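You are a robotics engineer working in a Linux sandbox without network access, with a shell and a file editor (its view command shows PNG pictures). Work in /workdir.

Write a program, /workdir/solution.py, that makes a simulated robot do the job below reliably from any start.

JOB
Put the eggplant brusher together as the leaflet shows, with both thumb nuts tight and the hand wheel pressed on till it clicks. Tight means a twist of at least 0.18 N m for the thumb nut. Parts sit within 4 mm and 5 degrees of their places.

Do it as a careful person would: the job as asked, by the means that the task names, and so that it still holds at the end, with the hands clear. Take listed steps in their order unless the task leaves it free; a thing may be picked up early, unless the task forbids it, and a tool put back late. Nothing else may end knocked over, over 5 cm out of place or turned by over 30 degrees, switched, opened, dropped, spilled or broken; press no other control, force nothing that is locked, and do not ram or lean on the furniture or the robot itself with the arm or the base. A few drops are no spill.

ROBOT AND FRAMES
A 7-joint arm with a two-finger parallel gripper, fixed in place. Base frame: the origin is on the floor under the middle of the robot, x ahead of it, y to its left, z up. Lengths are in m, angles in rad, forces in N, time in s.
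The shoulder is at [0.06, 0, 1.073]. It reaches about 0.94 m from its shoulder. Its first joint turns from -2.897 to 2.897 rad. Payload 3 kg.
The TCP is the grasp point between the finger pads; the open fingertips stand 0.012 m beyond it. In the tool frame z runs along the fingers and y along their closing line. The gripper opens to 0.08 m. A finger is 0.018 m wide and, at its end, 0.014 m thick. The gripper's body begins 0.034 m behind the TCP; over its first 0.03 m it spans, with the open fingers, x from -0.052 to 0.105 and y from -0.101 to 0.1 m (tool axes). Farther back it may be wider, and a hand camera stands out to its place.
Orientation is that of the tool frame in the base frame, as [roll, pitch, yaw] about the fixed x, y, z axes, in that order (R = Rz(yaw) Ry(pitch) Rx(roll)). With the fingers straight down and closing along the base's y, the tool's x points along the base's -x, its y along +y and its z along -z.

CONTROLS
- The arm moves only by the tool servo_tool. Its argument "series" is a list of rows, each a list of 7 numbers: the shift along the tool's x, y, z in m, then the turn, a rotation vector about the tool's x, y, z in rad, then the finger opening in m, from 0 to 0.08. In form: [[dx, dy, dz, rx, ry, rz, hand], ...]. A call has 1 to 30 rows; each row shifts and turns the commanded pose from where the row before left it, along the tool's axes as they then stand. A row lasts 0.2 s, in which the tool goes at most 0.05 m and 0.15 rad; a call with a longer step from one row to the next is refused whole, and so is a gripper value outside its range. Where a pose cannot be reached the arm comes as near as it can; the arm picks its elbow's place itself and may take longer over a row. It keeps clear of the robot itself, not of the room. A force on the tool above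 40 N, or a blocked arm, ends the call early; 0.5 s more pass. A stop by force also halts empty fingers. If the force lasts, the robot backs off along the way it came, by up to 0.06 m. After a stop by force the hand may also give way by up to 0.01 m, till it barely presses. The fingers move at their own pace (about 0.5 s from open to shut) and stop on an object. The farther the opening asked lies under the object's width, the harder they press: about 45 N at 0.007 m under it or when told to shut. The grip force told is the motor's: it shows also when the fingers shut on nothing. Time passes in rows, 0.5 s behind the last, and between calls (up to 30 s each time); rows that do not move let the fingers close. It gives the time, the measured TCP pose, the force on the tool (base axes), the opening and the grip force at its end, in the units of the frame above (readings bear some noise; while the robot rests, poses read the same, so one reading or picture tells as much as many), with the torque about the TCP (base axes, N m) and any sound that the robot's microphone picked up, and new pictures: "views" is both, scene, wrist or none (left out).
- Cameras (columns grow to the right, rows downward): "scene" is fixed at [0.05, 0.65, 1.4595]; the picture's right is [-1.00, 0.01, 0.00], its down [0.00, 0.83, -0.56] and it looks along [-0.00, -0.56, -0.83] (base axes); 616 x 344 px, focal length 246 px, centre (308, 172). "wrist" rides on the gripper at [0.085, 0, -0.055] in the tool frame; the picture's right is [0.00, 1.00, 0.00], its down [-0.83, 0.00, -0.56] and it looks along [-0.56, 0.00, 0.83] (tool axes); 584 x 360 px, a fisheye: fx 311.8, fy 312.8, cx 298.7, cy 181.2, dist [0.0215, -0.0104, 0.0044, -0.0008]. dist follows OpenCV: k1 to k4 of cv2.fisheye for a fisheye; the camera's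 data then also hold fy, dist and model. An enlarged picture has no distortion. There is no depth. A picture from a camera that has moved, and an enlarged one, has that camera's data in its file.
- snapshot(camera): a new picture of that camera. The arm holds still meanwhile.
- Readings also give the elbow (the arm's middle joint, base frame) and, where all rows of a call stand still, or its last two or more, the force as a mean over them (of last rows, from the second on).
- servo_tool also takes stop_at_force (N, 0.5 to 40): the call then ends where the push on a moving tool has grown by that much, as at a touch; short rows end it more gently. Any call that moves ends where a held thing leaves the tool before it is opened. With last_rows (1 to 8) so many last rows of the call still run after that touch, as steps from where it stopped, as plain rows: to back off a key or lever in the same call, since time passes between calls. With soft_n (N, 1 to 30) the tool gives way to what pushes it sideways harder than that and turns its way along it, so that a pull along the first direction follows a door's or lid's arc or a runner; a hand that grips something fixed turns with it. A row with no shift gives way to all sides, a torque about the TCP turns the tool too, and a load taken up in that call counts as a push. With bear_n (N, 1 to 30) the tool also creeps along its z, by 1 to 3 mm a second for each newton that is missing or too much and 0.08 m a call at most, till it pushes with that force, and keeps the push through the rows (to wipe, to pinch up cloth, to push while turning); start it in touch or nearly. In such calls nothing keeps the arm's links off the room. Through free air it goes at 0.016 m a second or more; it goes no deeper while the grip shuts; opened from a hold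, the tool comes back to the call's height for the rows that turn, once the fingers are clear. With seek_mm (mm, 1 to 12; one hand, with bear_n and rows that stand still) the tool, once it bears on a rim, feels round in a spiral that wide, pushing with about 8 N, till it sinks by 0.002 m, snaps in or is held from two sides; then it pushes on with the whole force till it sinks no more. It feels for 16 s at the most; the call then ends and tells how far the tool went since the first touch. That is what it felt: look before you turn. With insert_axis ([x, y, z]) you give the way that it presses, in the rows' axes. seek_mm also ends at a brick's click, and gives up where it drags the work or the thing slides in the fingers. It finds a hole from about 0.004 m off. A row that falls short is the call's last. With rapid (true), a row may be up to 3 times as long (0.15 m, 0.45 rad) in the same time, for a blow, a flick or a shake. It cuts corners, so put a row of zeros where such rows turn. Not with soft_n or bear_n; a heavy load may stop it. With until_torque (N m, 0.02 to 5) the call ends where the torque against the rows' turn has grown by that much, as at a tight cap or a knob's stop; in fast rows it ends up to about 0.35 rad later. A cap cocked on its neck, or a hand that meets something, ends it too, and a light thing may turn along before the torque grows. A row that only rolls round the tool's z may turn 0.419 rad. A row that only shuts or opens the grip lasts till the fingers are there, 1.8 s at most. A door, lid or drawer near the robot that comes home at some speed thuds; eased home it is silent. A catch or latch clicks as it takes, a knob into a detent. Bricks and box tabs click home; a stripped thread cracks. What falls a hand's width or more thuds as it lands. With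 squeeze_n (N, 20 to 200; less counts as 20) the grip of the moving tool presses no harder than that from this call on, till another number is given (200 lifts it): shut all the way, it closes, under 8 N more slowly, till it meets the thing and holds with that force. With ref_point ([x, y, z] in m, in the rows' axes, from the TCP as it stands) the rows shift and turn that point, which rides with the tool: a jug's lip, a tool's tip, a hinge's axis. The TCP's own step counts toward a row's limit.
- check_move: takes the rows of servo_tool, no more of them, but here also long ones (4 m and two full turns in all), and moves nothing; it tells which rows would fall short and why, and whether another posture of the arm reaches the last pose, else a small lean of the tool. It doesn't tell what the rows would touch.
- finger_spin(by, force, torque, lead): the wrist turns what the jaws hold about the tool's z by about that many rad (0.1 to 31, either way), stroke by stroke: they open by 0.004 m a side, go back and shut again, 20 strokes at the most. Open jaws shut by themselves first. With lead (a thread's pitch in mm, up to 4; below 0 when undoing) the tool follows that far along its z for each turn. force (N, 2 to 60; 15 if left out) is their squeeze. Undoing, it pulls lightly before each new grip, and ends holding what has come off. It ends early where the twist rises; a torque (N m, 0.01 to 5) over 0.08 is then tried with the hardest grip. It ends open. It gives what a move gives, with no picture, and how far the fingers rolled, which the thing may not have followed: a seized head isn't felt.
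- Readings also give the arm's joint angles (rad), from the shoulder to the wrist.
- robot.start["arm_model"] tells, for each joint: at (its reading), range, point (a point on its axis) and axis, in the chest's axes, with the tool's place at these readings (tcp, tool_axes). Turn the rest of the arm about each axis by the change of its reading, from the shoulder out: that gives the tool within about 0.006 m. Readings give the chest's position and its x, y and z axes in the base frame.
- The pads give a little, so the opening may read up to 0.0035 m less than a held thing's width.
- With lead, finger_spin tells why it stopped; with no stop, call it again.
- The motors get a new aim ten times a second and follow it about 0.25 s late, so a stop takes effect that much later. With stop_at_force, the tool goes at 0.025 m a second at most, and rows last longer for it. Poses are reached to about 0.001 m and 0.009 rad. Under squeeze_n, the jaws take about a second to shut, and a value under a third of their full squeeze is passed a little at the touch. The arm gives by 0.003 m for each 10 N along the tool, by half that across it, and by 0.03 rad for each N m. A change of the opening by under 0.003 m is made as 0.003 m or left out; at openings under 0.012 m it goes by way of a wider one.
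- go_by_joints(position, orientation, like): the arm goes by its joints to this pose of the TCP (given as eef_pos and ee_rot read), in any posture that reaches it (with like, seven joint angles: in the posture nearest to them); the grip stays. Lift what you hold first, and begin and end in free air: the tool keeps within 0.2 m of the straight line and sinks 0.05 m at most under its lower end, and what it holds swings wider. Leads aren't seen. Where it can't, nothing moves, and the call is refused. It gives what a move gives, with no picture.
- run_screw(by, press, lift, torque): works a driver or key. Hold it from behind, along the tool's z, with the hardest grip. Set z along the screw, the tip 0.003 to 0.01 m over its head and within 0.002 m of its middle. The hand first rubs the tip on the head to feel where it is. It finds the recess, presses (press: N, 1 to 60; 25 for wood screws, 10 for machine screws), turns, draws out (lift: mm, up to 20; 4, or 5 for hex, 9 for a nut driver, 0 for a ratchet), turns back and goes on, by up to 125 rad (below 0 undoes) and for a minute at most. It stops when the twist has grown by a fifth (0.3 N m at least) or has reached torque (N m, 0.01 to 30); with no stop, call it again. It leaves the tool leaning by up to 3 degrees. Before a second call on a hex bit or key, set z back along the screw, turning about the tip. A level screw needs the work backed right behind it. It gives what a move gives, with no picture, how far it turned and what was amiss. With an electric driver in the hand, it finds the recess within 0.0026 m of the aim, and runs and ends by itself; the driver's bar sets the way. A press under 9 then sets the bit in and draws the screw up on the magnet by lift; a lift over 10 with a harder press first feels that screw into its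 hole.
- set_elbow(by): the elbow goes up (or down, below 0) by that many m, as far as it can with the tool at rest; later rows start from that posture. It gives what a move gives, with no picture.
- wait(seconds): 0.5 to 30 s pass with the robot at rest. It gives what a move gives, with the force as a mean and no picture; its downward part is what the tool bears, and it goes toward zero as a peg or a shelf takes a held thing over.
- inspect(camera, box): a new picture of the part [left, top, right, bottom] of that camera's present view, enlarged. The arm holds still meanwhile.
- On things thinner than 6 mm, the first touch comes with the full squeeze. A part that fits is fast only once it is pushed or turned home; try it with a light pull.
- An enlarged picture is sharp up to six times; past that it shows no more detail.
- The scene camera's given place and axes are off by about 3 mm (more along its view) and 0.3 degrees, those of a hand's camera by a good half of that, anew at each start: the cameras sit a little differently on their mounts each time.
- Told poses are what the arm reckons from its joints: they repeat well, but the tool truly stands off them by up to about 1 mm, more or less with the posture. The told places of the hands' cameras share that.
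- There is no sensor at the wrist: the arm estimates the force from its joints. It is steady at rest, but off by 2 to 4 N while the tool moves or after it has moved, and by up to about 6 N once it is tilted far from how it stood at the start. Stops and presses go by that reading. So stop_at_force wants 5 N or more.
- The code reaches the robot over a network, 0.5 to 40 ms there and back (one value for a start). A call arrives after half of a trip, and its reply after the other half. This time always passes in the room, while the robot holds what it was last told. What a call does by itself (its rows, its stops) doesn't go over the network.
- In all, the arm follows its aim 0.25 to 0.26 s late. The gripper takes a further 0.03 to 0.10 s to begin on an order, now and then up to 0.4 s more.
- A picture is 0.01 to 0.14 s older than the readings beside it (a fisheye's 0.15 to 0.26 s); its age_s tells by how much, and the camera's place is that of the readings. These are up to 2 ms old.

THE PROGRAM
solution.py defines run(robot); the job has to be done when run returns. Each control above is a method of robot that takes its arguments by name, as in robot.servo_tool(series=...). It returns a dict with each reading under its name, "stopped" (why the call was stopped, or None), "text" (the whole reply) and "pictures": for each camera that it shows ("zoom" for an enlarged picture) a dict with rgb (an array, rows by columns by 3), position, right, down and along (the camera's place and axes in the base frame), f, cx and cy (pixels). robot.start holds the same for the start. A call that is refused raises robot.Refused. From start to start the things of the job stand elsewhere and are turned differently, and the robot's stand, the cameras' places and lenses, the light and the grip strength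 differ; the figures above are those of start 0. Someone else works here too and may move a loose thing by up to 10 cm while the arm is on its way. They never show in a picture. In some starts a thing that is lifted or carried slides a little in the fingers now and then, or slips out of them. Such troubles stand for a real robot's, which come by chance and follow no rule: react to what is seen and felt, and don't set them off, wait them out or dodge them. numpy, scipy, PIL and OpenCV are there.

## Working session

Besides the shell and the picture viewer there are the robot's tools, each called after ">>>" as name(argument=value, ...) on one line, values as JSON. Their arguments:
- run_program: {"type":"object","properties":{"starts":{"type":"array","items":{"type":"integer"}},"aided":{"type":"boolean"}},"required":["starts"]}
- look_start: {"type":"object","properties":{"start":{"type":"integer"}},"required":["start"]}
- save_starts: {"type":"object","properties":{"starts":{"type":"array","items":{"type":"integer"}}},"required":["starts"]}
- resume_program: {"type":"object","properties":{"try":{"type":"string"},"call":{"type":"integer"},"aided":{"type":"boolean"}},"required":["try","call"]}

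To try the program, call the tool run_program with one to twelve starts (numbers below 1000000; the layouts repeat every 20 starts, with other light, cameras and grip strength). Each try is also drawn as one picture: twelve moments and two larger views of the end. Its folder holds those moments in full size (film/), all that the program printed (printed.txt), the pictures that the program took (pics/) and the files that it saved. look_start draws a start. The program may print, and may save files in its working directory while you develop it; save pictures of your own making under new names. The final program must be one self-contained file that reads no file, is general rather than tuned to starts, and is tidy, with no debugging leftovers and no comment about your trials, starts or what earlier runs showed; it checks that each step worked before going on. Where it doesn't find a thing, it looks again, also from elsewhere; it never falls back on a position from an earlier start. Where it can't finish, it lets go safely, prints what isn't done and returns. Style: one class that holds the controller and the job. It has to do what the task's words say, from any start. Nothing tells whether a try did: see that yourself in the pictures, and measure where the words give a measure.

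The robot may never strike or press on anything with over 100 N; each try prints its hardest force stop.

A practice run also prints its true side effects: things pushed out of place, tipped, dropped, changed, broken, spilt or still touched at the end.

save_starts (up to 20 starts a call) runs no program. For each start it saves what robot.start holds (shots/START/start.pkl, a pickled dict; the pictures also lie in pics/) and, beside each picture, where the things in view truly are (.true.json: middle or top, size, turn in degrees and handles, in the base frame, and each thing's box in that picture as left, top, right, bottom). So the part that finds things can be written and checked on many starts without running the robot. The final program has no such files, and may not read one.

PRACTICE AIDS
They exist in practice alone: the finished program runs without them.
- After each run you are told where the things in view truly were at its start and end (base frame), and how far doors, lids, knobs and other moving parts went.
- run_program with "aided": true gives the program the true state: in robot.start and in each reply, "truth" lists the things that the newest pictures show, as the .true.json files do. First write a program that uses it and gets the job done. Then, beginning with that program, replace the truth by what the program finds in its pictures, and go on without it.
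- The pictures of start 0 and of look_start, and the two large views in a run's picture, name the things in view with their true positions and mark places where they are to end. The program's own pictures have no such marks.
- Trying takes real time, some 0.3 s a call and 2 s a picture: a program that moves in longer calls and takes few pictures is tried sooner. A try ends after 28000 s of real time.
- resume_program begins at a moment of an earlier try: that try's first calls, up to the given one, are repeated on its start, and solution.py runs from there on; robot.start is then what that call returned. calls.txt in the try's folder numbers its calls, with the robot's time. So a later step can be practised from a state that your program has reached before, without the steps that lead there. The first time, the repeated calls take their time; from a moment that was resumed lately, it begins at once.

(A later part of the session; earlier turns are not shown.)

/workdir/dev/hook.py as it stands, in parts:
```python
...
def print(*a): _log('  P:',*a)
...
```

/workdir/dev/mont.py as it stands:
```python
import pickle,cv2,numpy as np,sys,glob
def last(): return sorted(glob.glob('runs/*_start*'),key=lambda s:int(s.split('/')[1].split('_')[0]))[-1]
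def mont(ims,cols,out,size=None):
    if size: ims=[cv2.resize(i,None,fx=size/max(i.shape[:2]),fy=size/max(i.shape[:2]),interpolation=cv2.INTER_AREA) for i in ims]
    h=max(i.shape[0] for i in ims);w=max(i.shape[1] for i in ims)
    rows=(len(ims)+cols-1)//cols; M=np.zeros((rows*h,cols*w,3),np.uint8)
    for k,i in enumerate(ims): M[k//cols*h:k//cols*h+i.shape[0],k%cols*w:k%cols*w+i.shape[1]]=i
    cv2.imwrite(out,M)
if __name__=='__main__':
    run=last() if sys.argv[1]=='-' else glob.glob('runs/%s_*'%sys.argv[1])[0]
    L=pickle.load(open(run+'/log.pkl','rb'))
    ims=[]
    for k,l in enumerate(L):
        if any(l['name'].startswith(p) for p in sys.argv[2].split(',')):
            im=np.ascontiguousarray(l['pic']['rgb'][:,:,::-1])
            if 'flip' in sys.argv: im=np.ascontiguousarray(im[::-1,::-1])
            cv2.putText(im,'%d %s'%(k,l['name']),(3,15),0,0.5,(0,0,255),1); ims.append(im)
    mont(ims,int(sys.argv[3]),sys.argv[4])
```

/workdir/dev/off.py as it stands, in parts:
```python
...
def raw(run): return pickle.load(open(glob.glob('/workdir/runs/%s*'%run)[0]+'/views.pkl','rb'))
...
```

```bash
cd /workdir && sed -n 1,560p dev/d_job.py
```

```text
# ---------------------------------------------------------------- the controller and the job

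USUAL_BENCH = 0.74  # only where the search begins; the height is then measured
TRAVEL = 0.15  # the hand and its load cross the bench this high
ELBOW_BEND = 0.74  # the elbow is never asked to stretch straighter than this
RESERVE = 0.004  # reach kept in hand, since a part never sits in the fingers quite as planned
TRIES = 6
PITCH = 1.0  # mm, of the studs
TWIST = 0.3  # N m, safely above what counts as tight
FRAME_DRAG = 0.095  # the radius at which the bench's friction acts on the frame


class Setback(Exception):
    """A step went wrong in a way that a new look and another try may mend."""


class Assembler:
    def __init__(self, robot):
        self.robot = robot
        self.state = robot.start
        self.aim = self.tool
        self.opening = min(self.state["finger_gap"], 0.08)
        self.arm = robot.start["arm_model"]
        self.chest = np.array(robot.start["chest position"])
        self.shoulder = self.chest + self.arm["point"][1]
        self.lens = robot.start["pictures"]["wrist"]
        axes = np.array([self.lens["right"], self.lens["down"], self.lens["along"]]).T
        self.camera = inv(self.tool) @ pose(self.lens["position"], turn(turn_vector(axes)))
        self.facing = np.degrees(np.arctan2(*(self.tool[:3, 3] - self.shoulder)[1::-1]))
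        self.mount = np.eye(4)
        self.gains = None
        self.bench = USUAL_BENCH
        self.station = None
        self.outline = None
        self.things = [Bag(name=name, kind=PARTS[name], T=None, seat=None, home=None, dropped=False, trail=[])
                       for name in KIT]
        self.frame, self.guard, self.board = self.things[:3]
        self.leaflet = Bag(name="leaflet", kind=LEAFLET, T=None)
        self.fixtures = []
        self.area = None
        self.tries = 0
        self.held = None
        self.hold = None
        self.clicked = False

    # ------------------------------------------------------------ moving the arm

    @property
    def tool(self):
        return pose(self.state["eef_pos"], Rotation.from_euler("xyz", self.state["ee_rot"]).as_matrix())

    def call(self, control, **arguments):
        self.state = getattr(self.robot, control)(**arguments)
        self.clicked |= any(sound in str(self.state.get("heard")) for sound in ("snap", "click"))
        if self.held and self.state["finger_gap"] < self.hold.gap - min(0.004, 0.6 * self.hold.gap):
            self.aim = self.tool
            self.lose_hold()
        return self.state["stopped"]

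    def lose_hold(self):
        thing, self.held = self.held, None
        thing.T, thing.dropped = None, True
        raise Setback(f"the {thing.name} slipped out of the fingers")

    def follow(self, targets, step=0.04, **options):
        """Moves the tool straight from pose to pose; tells why it stopped, if it did."""
        path = []
        for start, target in zip([self.aim, *targets], targets):
            way, swing = target[:3, 3] - start[:3, 3], turn_vector(start[:3, :3].T @ target[:3, :3])
            count = int(max(norm(way) / step, norm(swing) / 0.13)) + 1
            path += [blend(start, target, (i + 1) / count) for i in range(count)]
        for first in range(0, len(path), 30):
            rows = []
            for T in path[first:first + 30]:
                change = inv(self.aim) @ T
                row = np.round(np.r_[change[:3, 3], turn_vector(change[:3, :3])], 4)
                self.aim = self.aim @ pose(row[:3], turn(row[3:]))
                rows.append(row.tolist() + [self.opening])
            stopped = self.call("servo_tool", series=rows, **options)
            if stopped:
                self.aim = self.tool
            if stopped:
                return stopped
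        return None

    def glide(self, target, **options):
        """Moves the tool straight to a pose; tells whether it got there without a stop."""
        start = self.aim
        stopped = self.follow([target], **options)
        if stopped and "row's line" in stopped:
            way = target[:3, 3] - start[:3, 3]
            self.aim = blend(start, target, (self.tool[:3, 3] - start[:3, 3]) @ way / max(way @ way, 1e-9))
        return not stopped

    def move(self, target, **options):
        if not self.glide(target, **options):
            raise Setback("the hand was stopped on its way")
        if norm(self.tool[:3, 3] - target[:3, 3]) > 0.012:
            self.aim = self.tool
            raise Setback("the hand fell short of its aim")

    def creep(self, target):
        """A move close to things, which ends at a touch."""
        self.move(target, step=0.005, stop_at_force=9)

    def settle(self):
        """Lets the arm come to rest in free air; if it stands off its aim, the next move makes up for that."""
        self.call("wait", seconds=0.5)
        if norm(self.tool[:3, 3] - self.aim[:3, 3]) > 0.8 * MM:
            self.aim = pose(self.tool[:3, 3], self.aim[:3, :3])
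        if norm(turn_vector(self.tool[:3, :3].T @ self.aim[:3, :3])) > 0.012:
            self.aim = pose(self.aim[:3, 3], self.tool[:3, :3])

    def set_opening(self, opening):
        self.opening = float(np.clip(opening, 0, 0.08))
        self.call("servo_tool", series=[[0, 0, 0, 0, 0, 0, self.opening]] * 2)

    def raised(self, poses):
        """The poses lifted till the hand and its load are at the travelling height."""
        body = [(hand(0.08), np.eye(4))] + ([(self.held.kind.blocks, self.hold.T)] if self.held else [])
        lowest = (poses[..., 2, :3] @ block_corners(gather(body)).reshape(-1, 3).T).min(-1) + poses[..., 2, 3]
        return shifted(poses, np.maximum(self.bench + TRAVEL - lowest, 0)[..., None] * UP)

    def climb(self, start):
        """The way from a pose up to the travelling height; at full stretch the arm draws in as it goes."""
        above = self.raised(start)
        if self.reaches(above[None])[0]:
            return [above]
        inward = unit((self.shoulder - start[:3, 3]) * (1, 1, 0))
        rungs = np.array([[shifted(blend(start, above, share), back * inward) for back in np.arange(0, 0.1, 0.006)]
                          for share in (0.25, 0.5, 0.75, 1)])
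        fine = self.reaches(rungs.reshape(-1, 4, 4)).reshape(4, -1)
        return list(rungs[range(4), fine.argmax(1)])

    def rise(self):
        if self.raised(self.aim)[2, 3] > self.aim[2, 3] + 0.003:
            for T in self.climb(self.aim):
                self.move(T)

    def travel(self, target):
        """Up, across by the joints, and down to a pose."""
        self.rise()
        *below, above = self.climb(target)
        joints, _ = self.postures(above[None])
        try:
            stopped = self.call("go_by_joints", position=above[:3, 3].tolist(), like=joints[0].tolist(),
                                orientation=Rotation.from_matrix(above[:3, :3]).as_euler("xyz").tolist())
            self.aim = self.tool
        except self.robot.Refused:
            stopped = not self.glide(above)
        if stopped:
            raise Setback("the arm was stopped on its way across")
        if above[2, 3] > target[2, 3] + 0.002:
            for T in below[::-1] + [target]:
                self.move(T)

    def carry(self, target):
        """Takes the held thing straight across till it hovers over a pose, no higher than the things below call for."""
        joints, goal = np.array(self.state["joint angles"]), self.postures(target[None])[0][0]
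        way = target[:3, 3] - self.aim[:3, 3]
        shares = np.linspace(0, 1, 3 + int(max(norm(way) / 0.015, np.abs(goal - joints).max() / 0.12)))[:, None]
        path = self.kinematics(joints + shares * (goal - joints))[0]
        path[:, :3, 3] = self.aim[:3, 3] + shares * (way + 0.025 * UP)
        path[0], path[-1] = self.aim, shifted(target, 0.025 * UP)
        around = self.obstacles(path[:, :3, 3])
        lifts = np.zeros(len(path))
        for lift in np.arange(0, 0.2, 0.01):
            poses = shifted(path, lift * UP)
            lifts[(clearance(poses, hand(self.hold.gap), around) < 0.012)
                  | (clearance(poses @ self.hold.T, self.held.kind.blocks, around) < 0.012)] = lift + 0.01
        lifts = np.minimum(np.maximum.accumulate(np.r_[lifts[1:], 0].clip(lifts)),
                           np.maximum.accumulate(np.r_[0, lifts[:-1]].clip(lifts)[::-1])[::-1])
        path = shifted(path, lifts[:, None] * UP)
        if not self.reaches(path).all() or self.follow(path):
            self.travel(path[-1])

    def kinematics(self, joints):
        """Tool poses for rows of joint angles, with the joints' axes and points."""
        T = np.tile(pose(self.chest), (len(joints), 1, 1))
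        axes, points = [], []
        for i in range(7):
            axis, point = unit(np.array(self.arm["axis"][i])), np.array(self.arm["point"][i])
            axes.append(T[:, :3, :3] @ axis)
            points.append(T[:, :3, :3] @ point + T[:, :3, 3])
            step = np.tile(np.eye(4), (len(joints), 1, 1))
            step[:, :3, :3] = turn((joints[:, i, None] - self.arm["at"][i]) * axis)
            step[:, :3, 3] = point - step[:, :3, :3] @ point
            T = T @ step
        return T @ pose(self.arm["tcp"], np.array(self.arm["tool_axes"]).T), np.stack(axes, 1), np.stack(points, 1)

    def postures(self, poses):
        """Joint angles with the elbow up for some poses, and which of the poses they reach."""
        low, high = (np.array(self.arm["range"]) + (0.1, -0.1)).T
        low[3] = ELBOW_BEND
        wrist = poses[:, :3, 3] - 0.2 * poses[:, :3, 2] - self.shoulder
        joints = np.tile([0.0, 0.3, 0.0, 1.8, 0.0, 1.0, 0.0], (len(poses), 1))
        joints[:, 0] = np.arctan2(wrist[:, 1], wrist[:, 0])
        middle = (low[6] + high[6]) / 2
        heading = np.arctan2(-poses[:, 0, 1], poses[:, 1, 1])
        joints[:, 6] = (joints[:, 0] - heading - middle + np.pi) % (2 * np.pi) - np.pi + middle
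        for _ in range(30):
            T, axes, points = self.kinematics(joints)
            error = np.c_[poses[:, :3, 3] - T[:, :3, 3], 0.3 * turn_vector(poses[:, :3, :3] @ T[:, :3, :3].swapaxes(1, 2))]
            J = np.concatenate([np.cross(axes, T[:, None, :3, 3] - points), 0.3 * axes], 2)
            pull = J @ error[..., None]
            stuck = (joints <= low) & (pull[..., 0] < 0) | (joints >= high) & (pull[..., 0] > 0)
            damping = np.array([1, 1, 100, 1, 1, 1, 1]) * 1e-4 + stuck
            step = np.linalg.solve(J @ J.swapaxes(1, 2) + damping[:, None] * np.eye(7), pull)[..., 0]
            joints = np.clip(joints + step / np.maximum(np.abs(step).max(1, keepdims=True) / 0.4, 1), low, high)
        fine = norm(error, axis=1) < MM
        deep = fine & (points[:, 5, 2] < self.bench + 0.17)
        if deep.any():
            wrists = np.array([pose(point) for point in points[deep, 5]])
            fine[deep] = clearance(wrists, WRIST, self.obstacles(points[deep, 5])) > 0
        return joints, fine

    def reaches(self, *paths):
        """For stacks of poses of equal length: where all of them can be reached."""
        return self.postures(np.concatenate(paths))[1].reshape(len(paths), -1).all(0)

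    # ------------------------------------------------------------ what stands where

    @property
    def centre(self):
        """Where the frame stood at first, in the midst of the kit."""
        return self.station[:3, 3]

    def others(self, *but):
        """The things whose places are known, with the seated ones where the frame now has them."""
        for thing in self.things:
            if thing.seat:
                thing.T = None if self.frame.T is None else self.frame.T @ thing.home
        return [t for t in self.things + self.fixtures + [self.leaflet]
                if t.T is not None and t is not self.held and not any(t is b for b in but)]

    def carried(self, thing):
        """A thing, with the parts that are seated on it."""
        return [thing] + [t for t in self.things if t.seat and thing is self.frame]

    def beside(self, thing):
        return self.others(*self.carried(thing))

    def obstacles(self, near, *but):
        """The bench and the blocks within the hand's sweep of some points."""
        around = gather([(blocks([(-2000, 2000, -2000, 2000, -100, 0)]), pose(self.bench * UP))]
                        + [(t.kind.blocks, t.T) for t in self.others(*but)])
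        close = norm(around.centres[:, None] - np.atleast_2d(near), axis=2).min(1) - norm(around.halves, axis=1) < 0.25
        return Bag(centres=around.centres[close], halves=around.halves[close], axes=around.axes[close])

    def picture(self, point, half):
        """An enlarged picture from where the hand is, reaching about half a width round a point."""
        self.settle()
        x, y, z = apply(inv(self.tool @ self.camera), point)
        pixel = self.lens["f"] * np.arctan2(np.hypot(x, y), z) * unit(np.array([x, y])) + (self.lens["cx"], self.lens["cy"])
        size = np.array(self.lens["rgb"].shape[1::-1])
        side = np.clip(self.lens["f"] * np.arctan2(half, norm([x, y, z])), 25, size[1] / 2)
        pixel = np.clip(pixel, side, size - side)
        reply = self.robot.inspect(camera="wrist", box=[int(v) for v in np.r_[pixel - side, pixel + side]])
        picture = reply["pictures"]["zoom"]
        if self.gains is None:
            self.gains = white_balance(picture["rgb"])
        if self.gains is None:
            return None
        view = make_view(picture, self.gains, self.mount, gather([(blocks(fingers(self.state["finger_gap"])), self.tool)]))
        self.mark_field(view)
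        return view

    def mark_field(self, view):
        """Marks the part of a view where loose things can be: the bench before the leaflet."""
        pixels = np.stack(np.meshgrid(np.arange(0, view.shape[1], 4), np.arange(0, view.shape[0], 4)), -1)
        points = on_level(view, pixels, self.bench + 0.01)
        field = np.ones(pixels.shape[:2], bool) if self.outline is None else self.on_bench(points, -0.01)
        if self.leaflet.T is not None:
            field &= (points - self.leaflet.T[:3, 3]) @ np.cross(UP, self.leaflet.T[:3, 0]) < 0.03
            field &= ~paint(view.shape, outlines(view, LEAFLET, self.leaflet.T))[::4, ::4]
        view.field = cv2.resize(np.uint8(field), view.shape[::-1]) > 0

    def on_bench(self, points, margin):
        return within(self.outline, points, margin)

    def ground(self, thing):
        """The height of the bench under a thing, or of the board if the thing's middle is over that."""
        if self.board.T is not None:
            slab = apply(self.board.T, self.board.kind.corners)
            if within(hull(slab), apply(thing.T, thing.kind.middle), 0):
                return self.bench + self.board.kind.height
        return self.bench

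    def viewpoints(self, points, distance, elevation, count, but=(), start=0):
        """Tool poses that see some points well and from different sides; start turns the first one (degrees)."""
< truncated lines 292-293 >
...self.shoulder)[1::-1]))
        options = np.array(list(product(range(-180, 180, 15), (0, 9, -9, 18, -18))), float)
        poses = []
        for heading, steeper in options:
            R = angles(z=outward + heading) @ angles(y=min(elevation + steeper, 88) + 90) @ angles(z=90)
            poses.append(pose(centre - distance * R[:, 2], R @ angles(x=-5)) @ inv(self.camera))
        poses = np.array(poses)
        around = self.obstacles(centre + 0.1 * UP, *but)
        fine = self.reaches(poses, self.raised(poses)) & (clearance(poses, hand(0.08), around) > 0.025)
        if not fine.any():
            return []
        options, poses = options[fine], poses[fine]
        hidden = [behind_blocks(around, points, (T @ self.camera)[:3, 3]).mean() for T in poses]
        cost = 150 * np.array(hidden) + np.abs(options[:, 1])
        apart = np.abs((options[:, 0] - start - 75 * self.tries + 180) % 360 - 180)
        chosen = [np.argmin(cost + 0.2 * apart)]
        while len(chosen) < count:
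            apart = np.abs((options[:, :1] - options[chosen, 0] + 180) % 360 - 180).min(1)
            chosen.append(np.argmin(cost + np.maximum(100 - apart, 0) + 0.1 * np.abs(options[:, 0])))
        return poses[sorted(set(chosen), key=lambda i: options[i, 0])]

    def look(self, points, half, distance, elevation, count=1, **choice):
        points = np.atleast_2d(points)
        views = []
        for T in self.viewpoints(points, distance, elevation, count, **choice):
            self.travel(T)
            views.append(self.picture(points.mean(0), half))
        return [v for v in views if v]

    def look_at(self, thing, least=0.0):
        """Two close views of a thing from different sides; other ones at each try."""
        self.set_opening(0.08)
        return self.look(apply(thing.T, thing.kind.corners), max(thing.kind.size / 2 + 0.06, least), 0.3,
                         61 - 10 * (self.tries % 2), 2, but=self.carried(thing), start=50)

    def remeasure(self, thing, views, spread):
        others = self.beside(thing)
        maps = [shrink(v, thing.kind, others, apply(thing.T, thing.kind.corners)[:, 2].min()) for v in views]
        return measure(views, maps, thing.kind, thing.T, others, spread)

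    def search(self, thing, views, heights, guess=None):
        """Looks for a thing in the views, at some heights over the bench; it is then known, or not."""
        flat = thing.name in ("frame", "board", "packet")
        find = detect(views, thing.kind, self.beside(thing), self.bench + (0 if flat else heights[0]),
                      LEVEL if flat else LOOSE, (0,) if flat else heights - heights[0], guess, thing.dropped)
        thing.T = find.T if find and self.on_bench(apply(find.T, thing.kind.middle), -0.01) else None
        return thing.T is not None

    def update(self, views, *but):
        """Checks the loose things that the views show; tells whether one is not where it was."""
        gone = []
        for thing in self.things:
            if thing.T is None or thing.seat or any(thing is b for b in but):
                continue
            centre = apply(thing.T, thing.kind.middle)
            if not any(in_picture(v, project(v, centre), -thing.kind.size / 4 * pixels_per_m(v, centre)) for v in views):
                continue
            fit = self.remeasure(thing, views, STANDING if thing.name in ("frame", "board") else KNOWN)
            if fit.denied:
                gone.append(thing)
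            elif fit.seen > 0.4 and fit.score > FOUND:
                thing.T = fit.T
        for thing in gone:
            thing.T = None
        return bool(gone)

    def find_frame(self):
        """Wide looks round the robot, till the frame shows with the bench round it."""
        ring = np.array([angles(z=a)[:, 0] * 0.135 for a in range(0, 360, 10)])
        for swing in (0, 40, -40, 80, -80, 120, -120):
            outward = angles(z=self.facing + swing + 13 * self.tries)[:, 0]
            self.gains = None
            views = self.look((self.shoulder + 0.62 * outward) * (1, 1, 0) + self.bench * UP, 0.42, 0.62, 68)
            self.chart(views)
            find = detect(views, self.frame.kind, [], self.bench, (20, 20, 20, 0.1, 0.1, 10))
            self.outline = self.gains = None
            if find and find.score > 0.7 and has_colour(views, "bench", apply(find.T, ring)).mean() > 0.15:
                self.frame.T = find.T
                return views
        raise Setback("the frame is not in sight")

    def calibrate(self):
        """Measures the frame, the bench's height and the camera's mount together, from views all round and a touch."""
        kind = self.frame.kind
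        views = self.look(apply(self.frame.T, kind.corners), 0.16, 0.36, 61, 4, but=[self.frame])
        find = detect(views, kind, [], self.frame.T[2, 3], (10, 10, 10, 0.1, 0.1, 10), np.arange(-0.06, 0.061, 0.006))
        if not find:
            self.frame.T = None
            raise Setback("the frame is not where it was")
        T = find.T
        for touched in (False, True):
            self.mount = np.eye(4)
            for view in views:
                view.T = view.told
            T, quality = fit_edges(views, kind, T, T, (5, 5, 0.01 if touched else 5, 0.01, 0.01, 2), [],
                                   (6, 4, 3, 2, 1.5, 1, 0.7, 0.5, 0.5), self.mount)
            self.frame.T, self.bench = T, T[2, 3]
            if quality < 0.5:
                raise Setback("the views of the frame disagree")
            if not touched:
                T = shifted(T, self.touch_wall() * UP)

    def touch_wall(self):
        """Feels for the top of a wall of the frame; how far above the seen place it is."""
        spots = np.array([self.frame.T @ drawn(x, y, 87, angles(z=z) @ DOWN)
                          for x, y, z in product((87, -87), (-52, 44), (0, 180))])
        spots = spots[self.reaches(spots, self.raised(spots))]
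        if not len(spots):
            raise Setback("the frame is out of reach")
        spot = min(spots, key=lambda T: norm(T[:3, 3] - self.shoulder))
        self.set_opening(0)
        self.travel(shifted(spot, 0.04 * UP))
        self.creep(shifted(spot, 0.007 * UP))
        touched = not self.glide(shifted(spot, -0.01 * UP), step=0.001, stop_at_force=6)
        above = self.tool[2, 3] - spot[2, 3]
        self.rise()
        self.set_opening(0.08)
        if not touched:
            raise Setback("the frame's wall was not felt")
        return above

    def survey(self, wanted=()):
        """Overviews of the bench; finds whatever is not known, with more views while something wanted is missing."""
        self.set_opening(0.08)
        out = unit((self.centre - self.shoulder) * (1, 1, 0))
        rounds = [[(-0.08, -0.2, 0), (-0.08, 0, 0), (-0.08, 0.22, 0)],
                  [(-0.05, -0.12, 90), (-0.05, 0.14, -90)],
                  [(-0.22, -0.3, 0), (-0.22, 0.35, 0), (0.05, -0.38, 0), (0.05, 0.42, 0)]]
        views = []
        for stops in rounds:
            for ahead, left, side in stops:
                views += self.look(self.centre + ahead * out + left * np.cross(UP, out), 0.25, 0.5, 74, start=side)
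            self.chart(views)
            self.update(views)
            for thing in self.things:
                if thing.T is None and not thing.seat:
                    if self.search(thing, views, np.arange(0, 0.1 if thing.dropped else 0.021, 0.004)):
                        self.take_note(thing, views)
            if all(t.T is not None for t in [self.frame, *wanted]):
                return
        raise Setback("not found: " + ", ".join(t.name for t in [self.frame, *wanted] if t.T is None))

    def chart(self, views):
        """Adds what the views show of the bench top to its outline."""
        points = [bench_points(v, self.bench) for v in views] + [self.outline] * (self.outline is not None)
        if sum(map(len, points)) > 2:
            self.outline = hull(np.vstack(points))
        for view in views:
            self.mark_field(view)

    def take_note(self, thing, views):
        """What a newly found thing tells about its surroundings."""
        if thing is self.board:
            holder = self.centre if self.guard.T is None else self.guard.T[:3, 3]
            if apply(inv(thing.T), holder)[1] < 0:
                thing.T = thing.T @ pose(R=angles(z=180))
            back = thing.T[:3, 1] * np.sign(thing.T[:3, 1] @ (thing.T[:3, 3] - self.shoulder))
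            edge = find_leaflet(views, self.centre, back)
            if edge is not None:
                self.leaflet.T = edge @ pose(R=angles(x=-30))
            for view in views:
                self.mark_field(view)
        elif thing.name == "short brush" and not self.fixtures:
            brushes = [t for t in self.things if t.name.endswith("brush") and t.T is not None]
            centre = np.mean([t.T[:3, 3] for t in brushes], 0) * (1, 1, 0) + self.bench * UP
            yaw = np.degrees(np.arctan2(thing.T[1, 0], thing.T[0, 0]))
            self.fixtures.append(Bag(name="roller rest", kind=ROLLER_REST, T=pose(centre, angles(z=yaw))))

    def locate(self, thing):
        """Measures a thing and its neighbours from two sides."""
        kind = thing.kind
        low = apply(thing.T, kind.corners)[:, 2].min() - self.bench
        views = self.look_at(thing)
        moved = self.update(views, thing)
        if not self.search(thing, views, np.arange(max(low - 0.02, 0), max(low, 0) + 0.02, 0.002), thing.T):
            raise Setback(f"the {thing.name} is not where it was")
        level = levelled(kind, thing.T)
        if attitude_gap(kind, level, thing.T) < 3:
            sunk = max(self.ground(thing) - apply(level, kind.corners)[:, 2].min(), 0)
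            thing.T = shifted(level, sunk * UP)
            thing.T = self.remeasure(thing, views, (2, 2, 0.1 if sunk else 1, 0.1, 0.1, 2)).T
        if moved:
            T = thing.T
            self.survey([thing])
            if norm(thing.T[:3, 3] - T[:3, 3]) > 0.005:
                raise Setback(f"the {thing.name} has been moved")
            thing.T = T

    # ------------------------------------------------------------ choosing grips

    def room(self, poses, openings, around, ways=(np.zeros(3),)):
        """The hand's clearance at poses, backed off from them along its fingers, and shifted by other ways."""
        result = np.zeros(len(poses))
        for opening in np.unique(openings):
            some = poses[openings == opening]
            path = [shifted(some, -back * some[:, :3, 2]) for back in (0.012, 0.025)] + [shifted(some, w) for w in ways]
            result[openings == opening] = clearance(np.concatenate(path), hand(opening), around).reshape(len(path), -1).min(0)
        return result

    def screened(self, thing, tools):
        """At which poses of the tool other things stand between the hand camera and a part."""
        around = self.obstacles(thing.T[:3, 3], thing)
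        points = apply(thing.T, thing.kind.middle) + 0.012 * np.array([[1, 0, 1], [-1, 0, 1], [0, 1, 1], [0, -1, 1]])
        return np.array([behind_blocks(around, points, eye).any() for eye in (tools @ self.camera)[:, :3, 3]])

    def pick_costs(self, thing, picks, widths):
        """What it costs to take a thing with the tool at each pose, and how far to open beyond its width."""
        here = gather([(self.obstacles(thing.T[:3, 3], thing), np.eye(4)), (thing.kind.blocks, thing.T)])
        margins = np.array([0.012, 0.008, 0.005])
        costs = np.array([crowding(self.room(picks, widths + m, here), 0.0007) for m in margins])
        cost = costs.min(0)
        fine = np.flatnonzero(np.isfinite(cost))
        if len(fine):
            cost[fine] += 15 * self.screened(thing, picks[fine])
            cost[fine[~self.reaches(picks[fine], self.raised(picks[fine]))]] = np.inf
        return cost, margins[costs.argmin(0)]

    def put_costs(self, thing, puts, widths, entry):
        """What it costs to set a thing down with the tool at each pose, and how far to open beyond its width."""
        there = self.obstacles(puts[:, :3, 3], thing)
        margins = np.array([0.008, 0.0036])
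        least, reserve = (-0.0018, 0) if thing is self.held else (-0.0008, RESERVE)
        costs = np.array([crowding(self.room(puts, widths + m, there, (0 * entry, entry)), least) for m in margins])
        costs = costs / 2 + [[0], [3]]
        cost = costs.min(0)
        fine = np.flatnonzero(np.isfinite(cost))
        if len(fine):
            far = shifted(puts[fine], reserve * unit((puts[fine, :3, 3] - self.shoulder) * (1, 1, 0)))
            cost[fine[~self.reaches(far, shifted(far, entry), self.raised(far))]] = np.inf
        return cost, margins[costs.argmin(0)]

    def plan(self, thing, goals, extra, entry, slant=MOST_LEAN, tip=0):
        """The best grip and goal for a thing, which enters its goal from goal + entry; a held thing keeps its grip.

        tip: the thing is let go this many degrees off its goal, swung round the closing line, and settles by itself.
        """
        kind = thing.kind
        if thing is self.held:
            grips, widths, cost = inv(self.hold.T)[None], np.array([self.hold.width]), np.zeros(1)
            pick_cost = np.zeros(1)
        else:
            upright = lean(thing.T @ kind.grips) < MOST_LEAN
            grips, widths = kind.grips[upright], kind.widths[upright]
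            cost = kind.costs[upright] + 0.6 * lean(thing.T @ grips)
            pick_cost = np.full(len(grips), np.nan)
        margins = np.zeros(len(grips))
        tipped = grips @ pose(R=angles(y=tip))
        slants = np.degrees(np.arccos(np.clip(-goals[:, 2, :3] @ tipped[:, :3, 2].T, -1, 1)))
        slants[clearance(shifted(goals, entry), kind.blocks, self.obstacles(goals[:, :3, 3], thing)) < 0.001] = 180
        cost = cost + 0.8 * slants + extra[:, None]
        pairs = np.argwhere(slants < slant)[np.argsort(cost[slants < slant], kind="stable")]
        best = Bag(cost=np.inf)
        while len(pairs) and cost[tuple(pairs[0])] < best.cost:
            (g, i), pairs = pairs[:300].T, pairs[300:]
            new = np.unique(i[np.isnan(pick_cost[i])])
            if len(new):
                pick_cost[new], margins[new] = self.pick_costs(thing, thing.T @ grips[new], widths[new])
                pairs = pairs[~np.isinf(pick_cost[pairs[:, 1]])]
            total = cost[g, i] + pick_cost[i]
            g, i, total = (v[total < best.cost] for v in (g, i, total))
            if len(g):
                put_cost, release = self.put_costs(thing, goals[g] @ tipped[i], widths[i], entry)
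                k = np.argmin(total + put_cost)
                if total[k] + put_cost[k] < best.cost:
                    g, i = g[k], i[k]
                    best = Bag(cost=total[k] + put_cost[k], goal=goals[g] @ tipped[i] @ inv(grips[i]), index=g,
                               grip=grips[i], width=widths[i], margin=margins[i], release=release[k])
        return best if np.isfinite(best.cost) else None
```

```bash
cd /workdir && python3 dev/show.py 035_start275 1,2,3,4,5,6,7,8,9,10,11,12 4 400; cat dev/show.py dev/tv.py; python3 -c "
exec(open('dev/off.py').read())
for d in raw('035_start275')[:3]: print(d['gains'] if 'gains' in d else None)
for r in ('035_start274','035_start276','035_start277'): print(raw(r)[1]['gains'])
"
```

```text
12
import sys,glob,cv2; sys.path.insert(0,'/workdir/dev')
from mont import mont
# show.py run(e.g. 013_start19) first last cols size [tag]
d=glob.glob('/workdir/runs/%s*'%sys.argv[1])[0]; sel=sys.argv[2]
fs=sorted(glob.glob(d+'/d[0-9]*.jpg')); num=lambda f:int(f.split('/')[-1][1:4])
if sel[0].isdigit():
    want=[]
    for p in sel.split(','):
        a,*b=p.split('-'); want+=range(int(a),int((b or [a])[0])+1)
    fs=[f for f in fs if num(f) in want]
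else: fs=[f for f in fs if sel in f]
mont([cv2.imread(f) for f in fs],int(sys.argv[3]),'/workdir/v/a.png',int(sys.argv[4])); print(len(fs))
exec(open('/workdir/dev/tl.py').read().split("if __name__")[0])
def show(run,lo,name):
    R=raw(run); e,vs,t=relocate(run,R,lo,lo+7,name); a=setup(vs[0]); c=on_level(vs[0],vs[0].centre,a.bench+.02)
    t0=min((x for x in a.things if x.name==name and x.T is not None),key=lambda x:norm((x.T[:3,3]-c)[:2])); others=a.beside(t0); kind=t0.kind
    maps=[shrink(v,kind,others,a.bench) for v in vs]; f=measure(vs,maps,kind,t0.T if t.T is None else t.T,others,LOOSE)
    print(run,lo,e,np.round([f.score,f.filled,f.quality,f.seen],2),has_room(kind,f.T,others))
    out=[]
    for v in vs:
        own,lack=evidence(v,kind,others,a.bench+.01); out+=[draw(v,[(kind,f.T,(255,0,255))]),np.uint8(np.dstack([own*255,doubtful(v,kind.colour)*155,lack*120]))]
    return out
if __name__=='__main__':
    ims=[]
    for x in sys.argv[1:]: r,lo,n=x.split(':'); ims+=show(r,int(lo),n)
    mont(ims,4,'/workdir/v/a.png',300)
[0.00386598 0.00425926 0.00481818]
[0.00334821 0.00362205 0.00410853]
[0.00340909 0.00373984 0.00430894]
[0.00357143 0.00368    0.00407692]
[0.00412088 0.00438095 0.00473214]
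[0.00462963 0.00474227 0.00514563]
```

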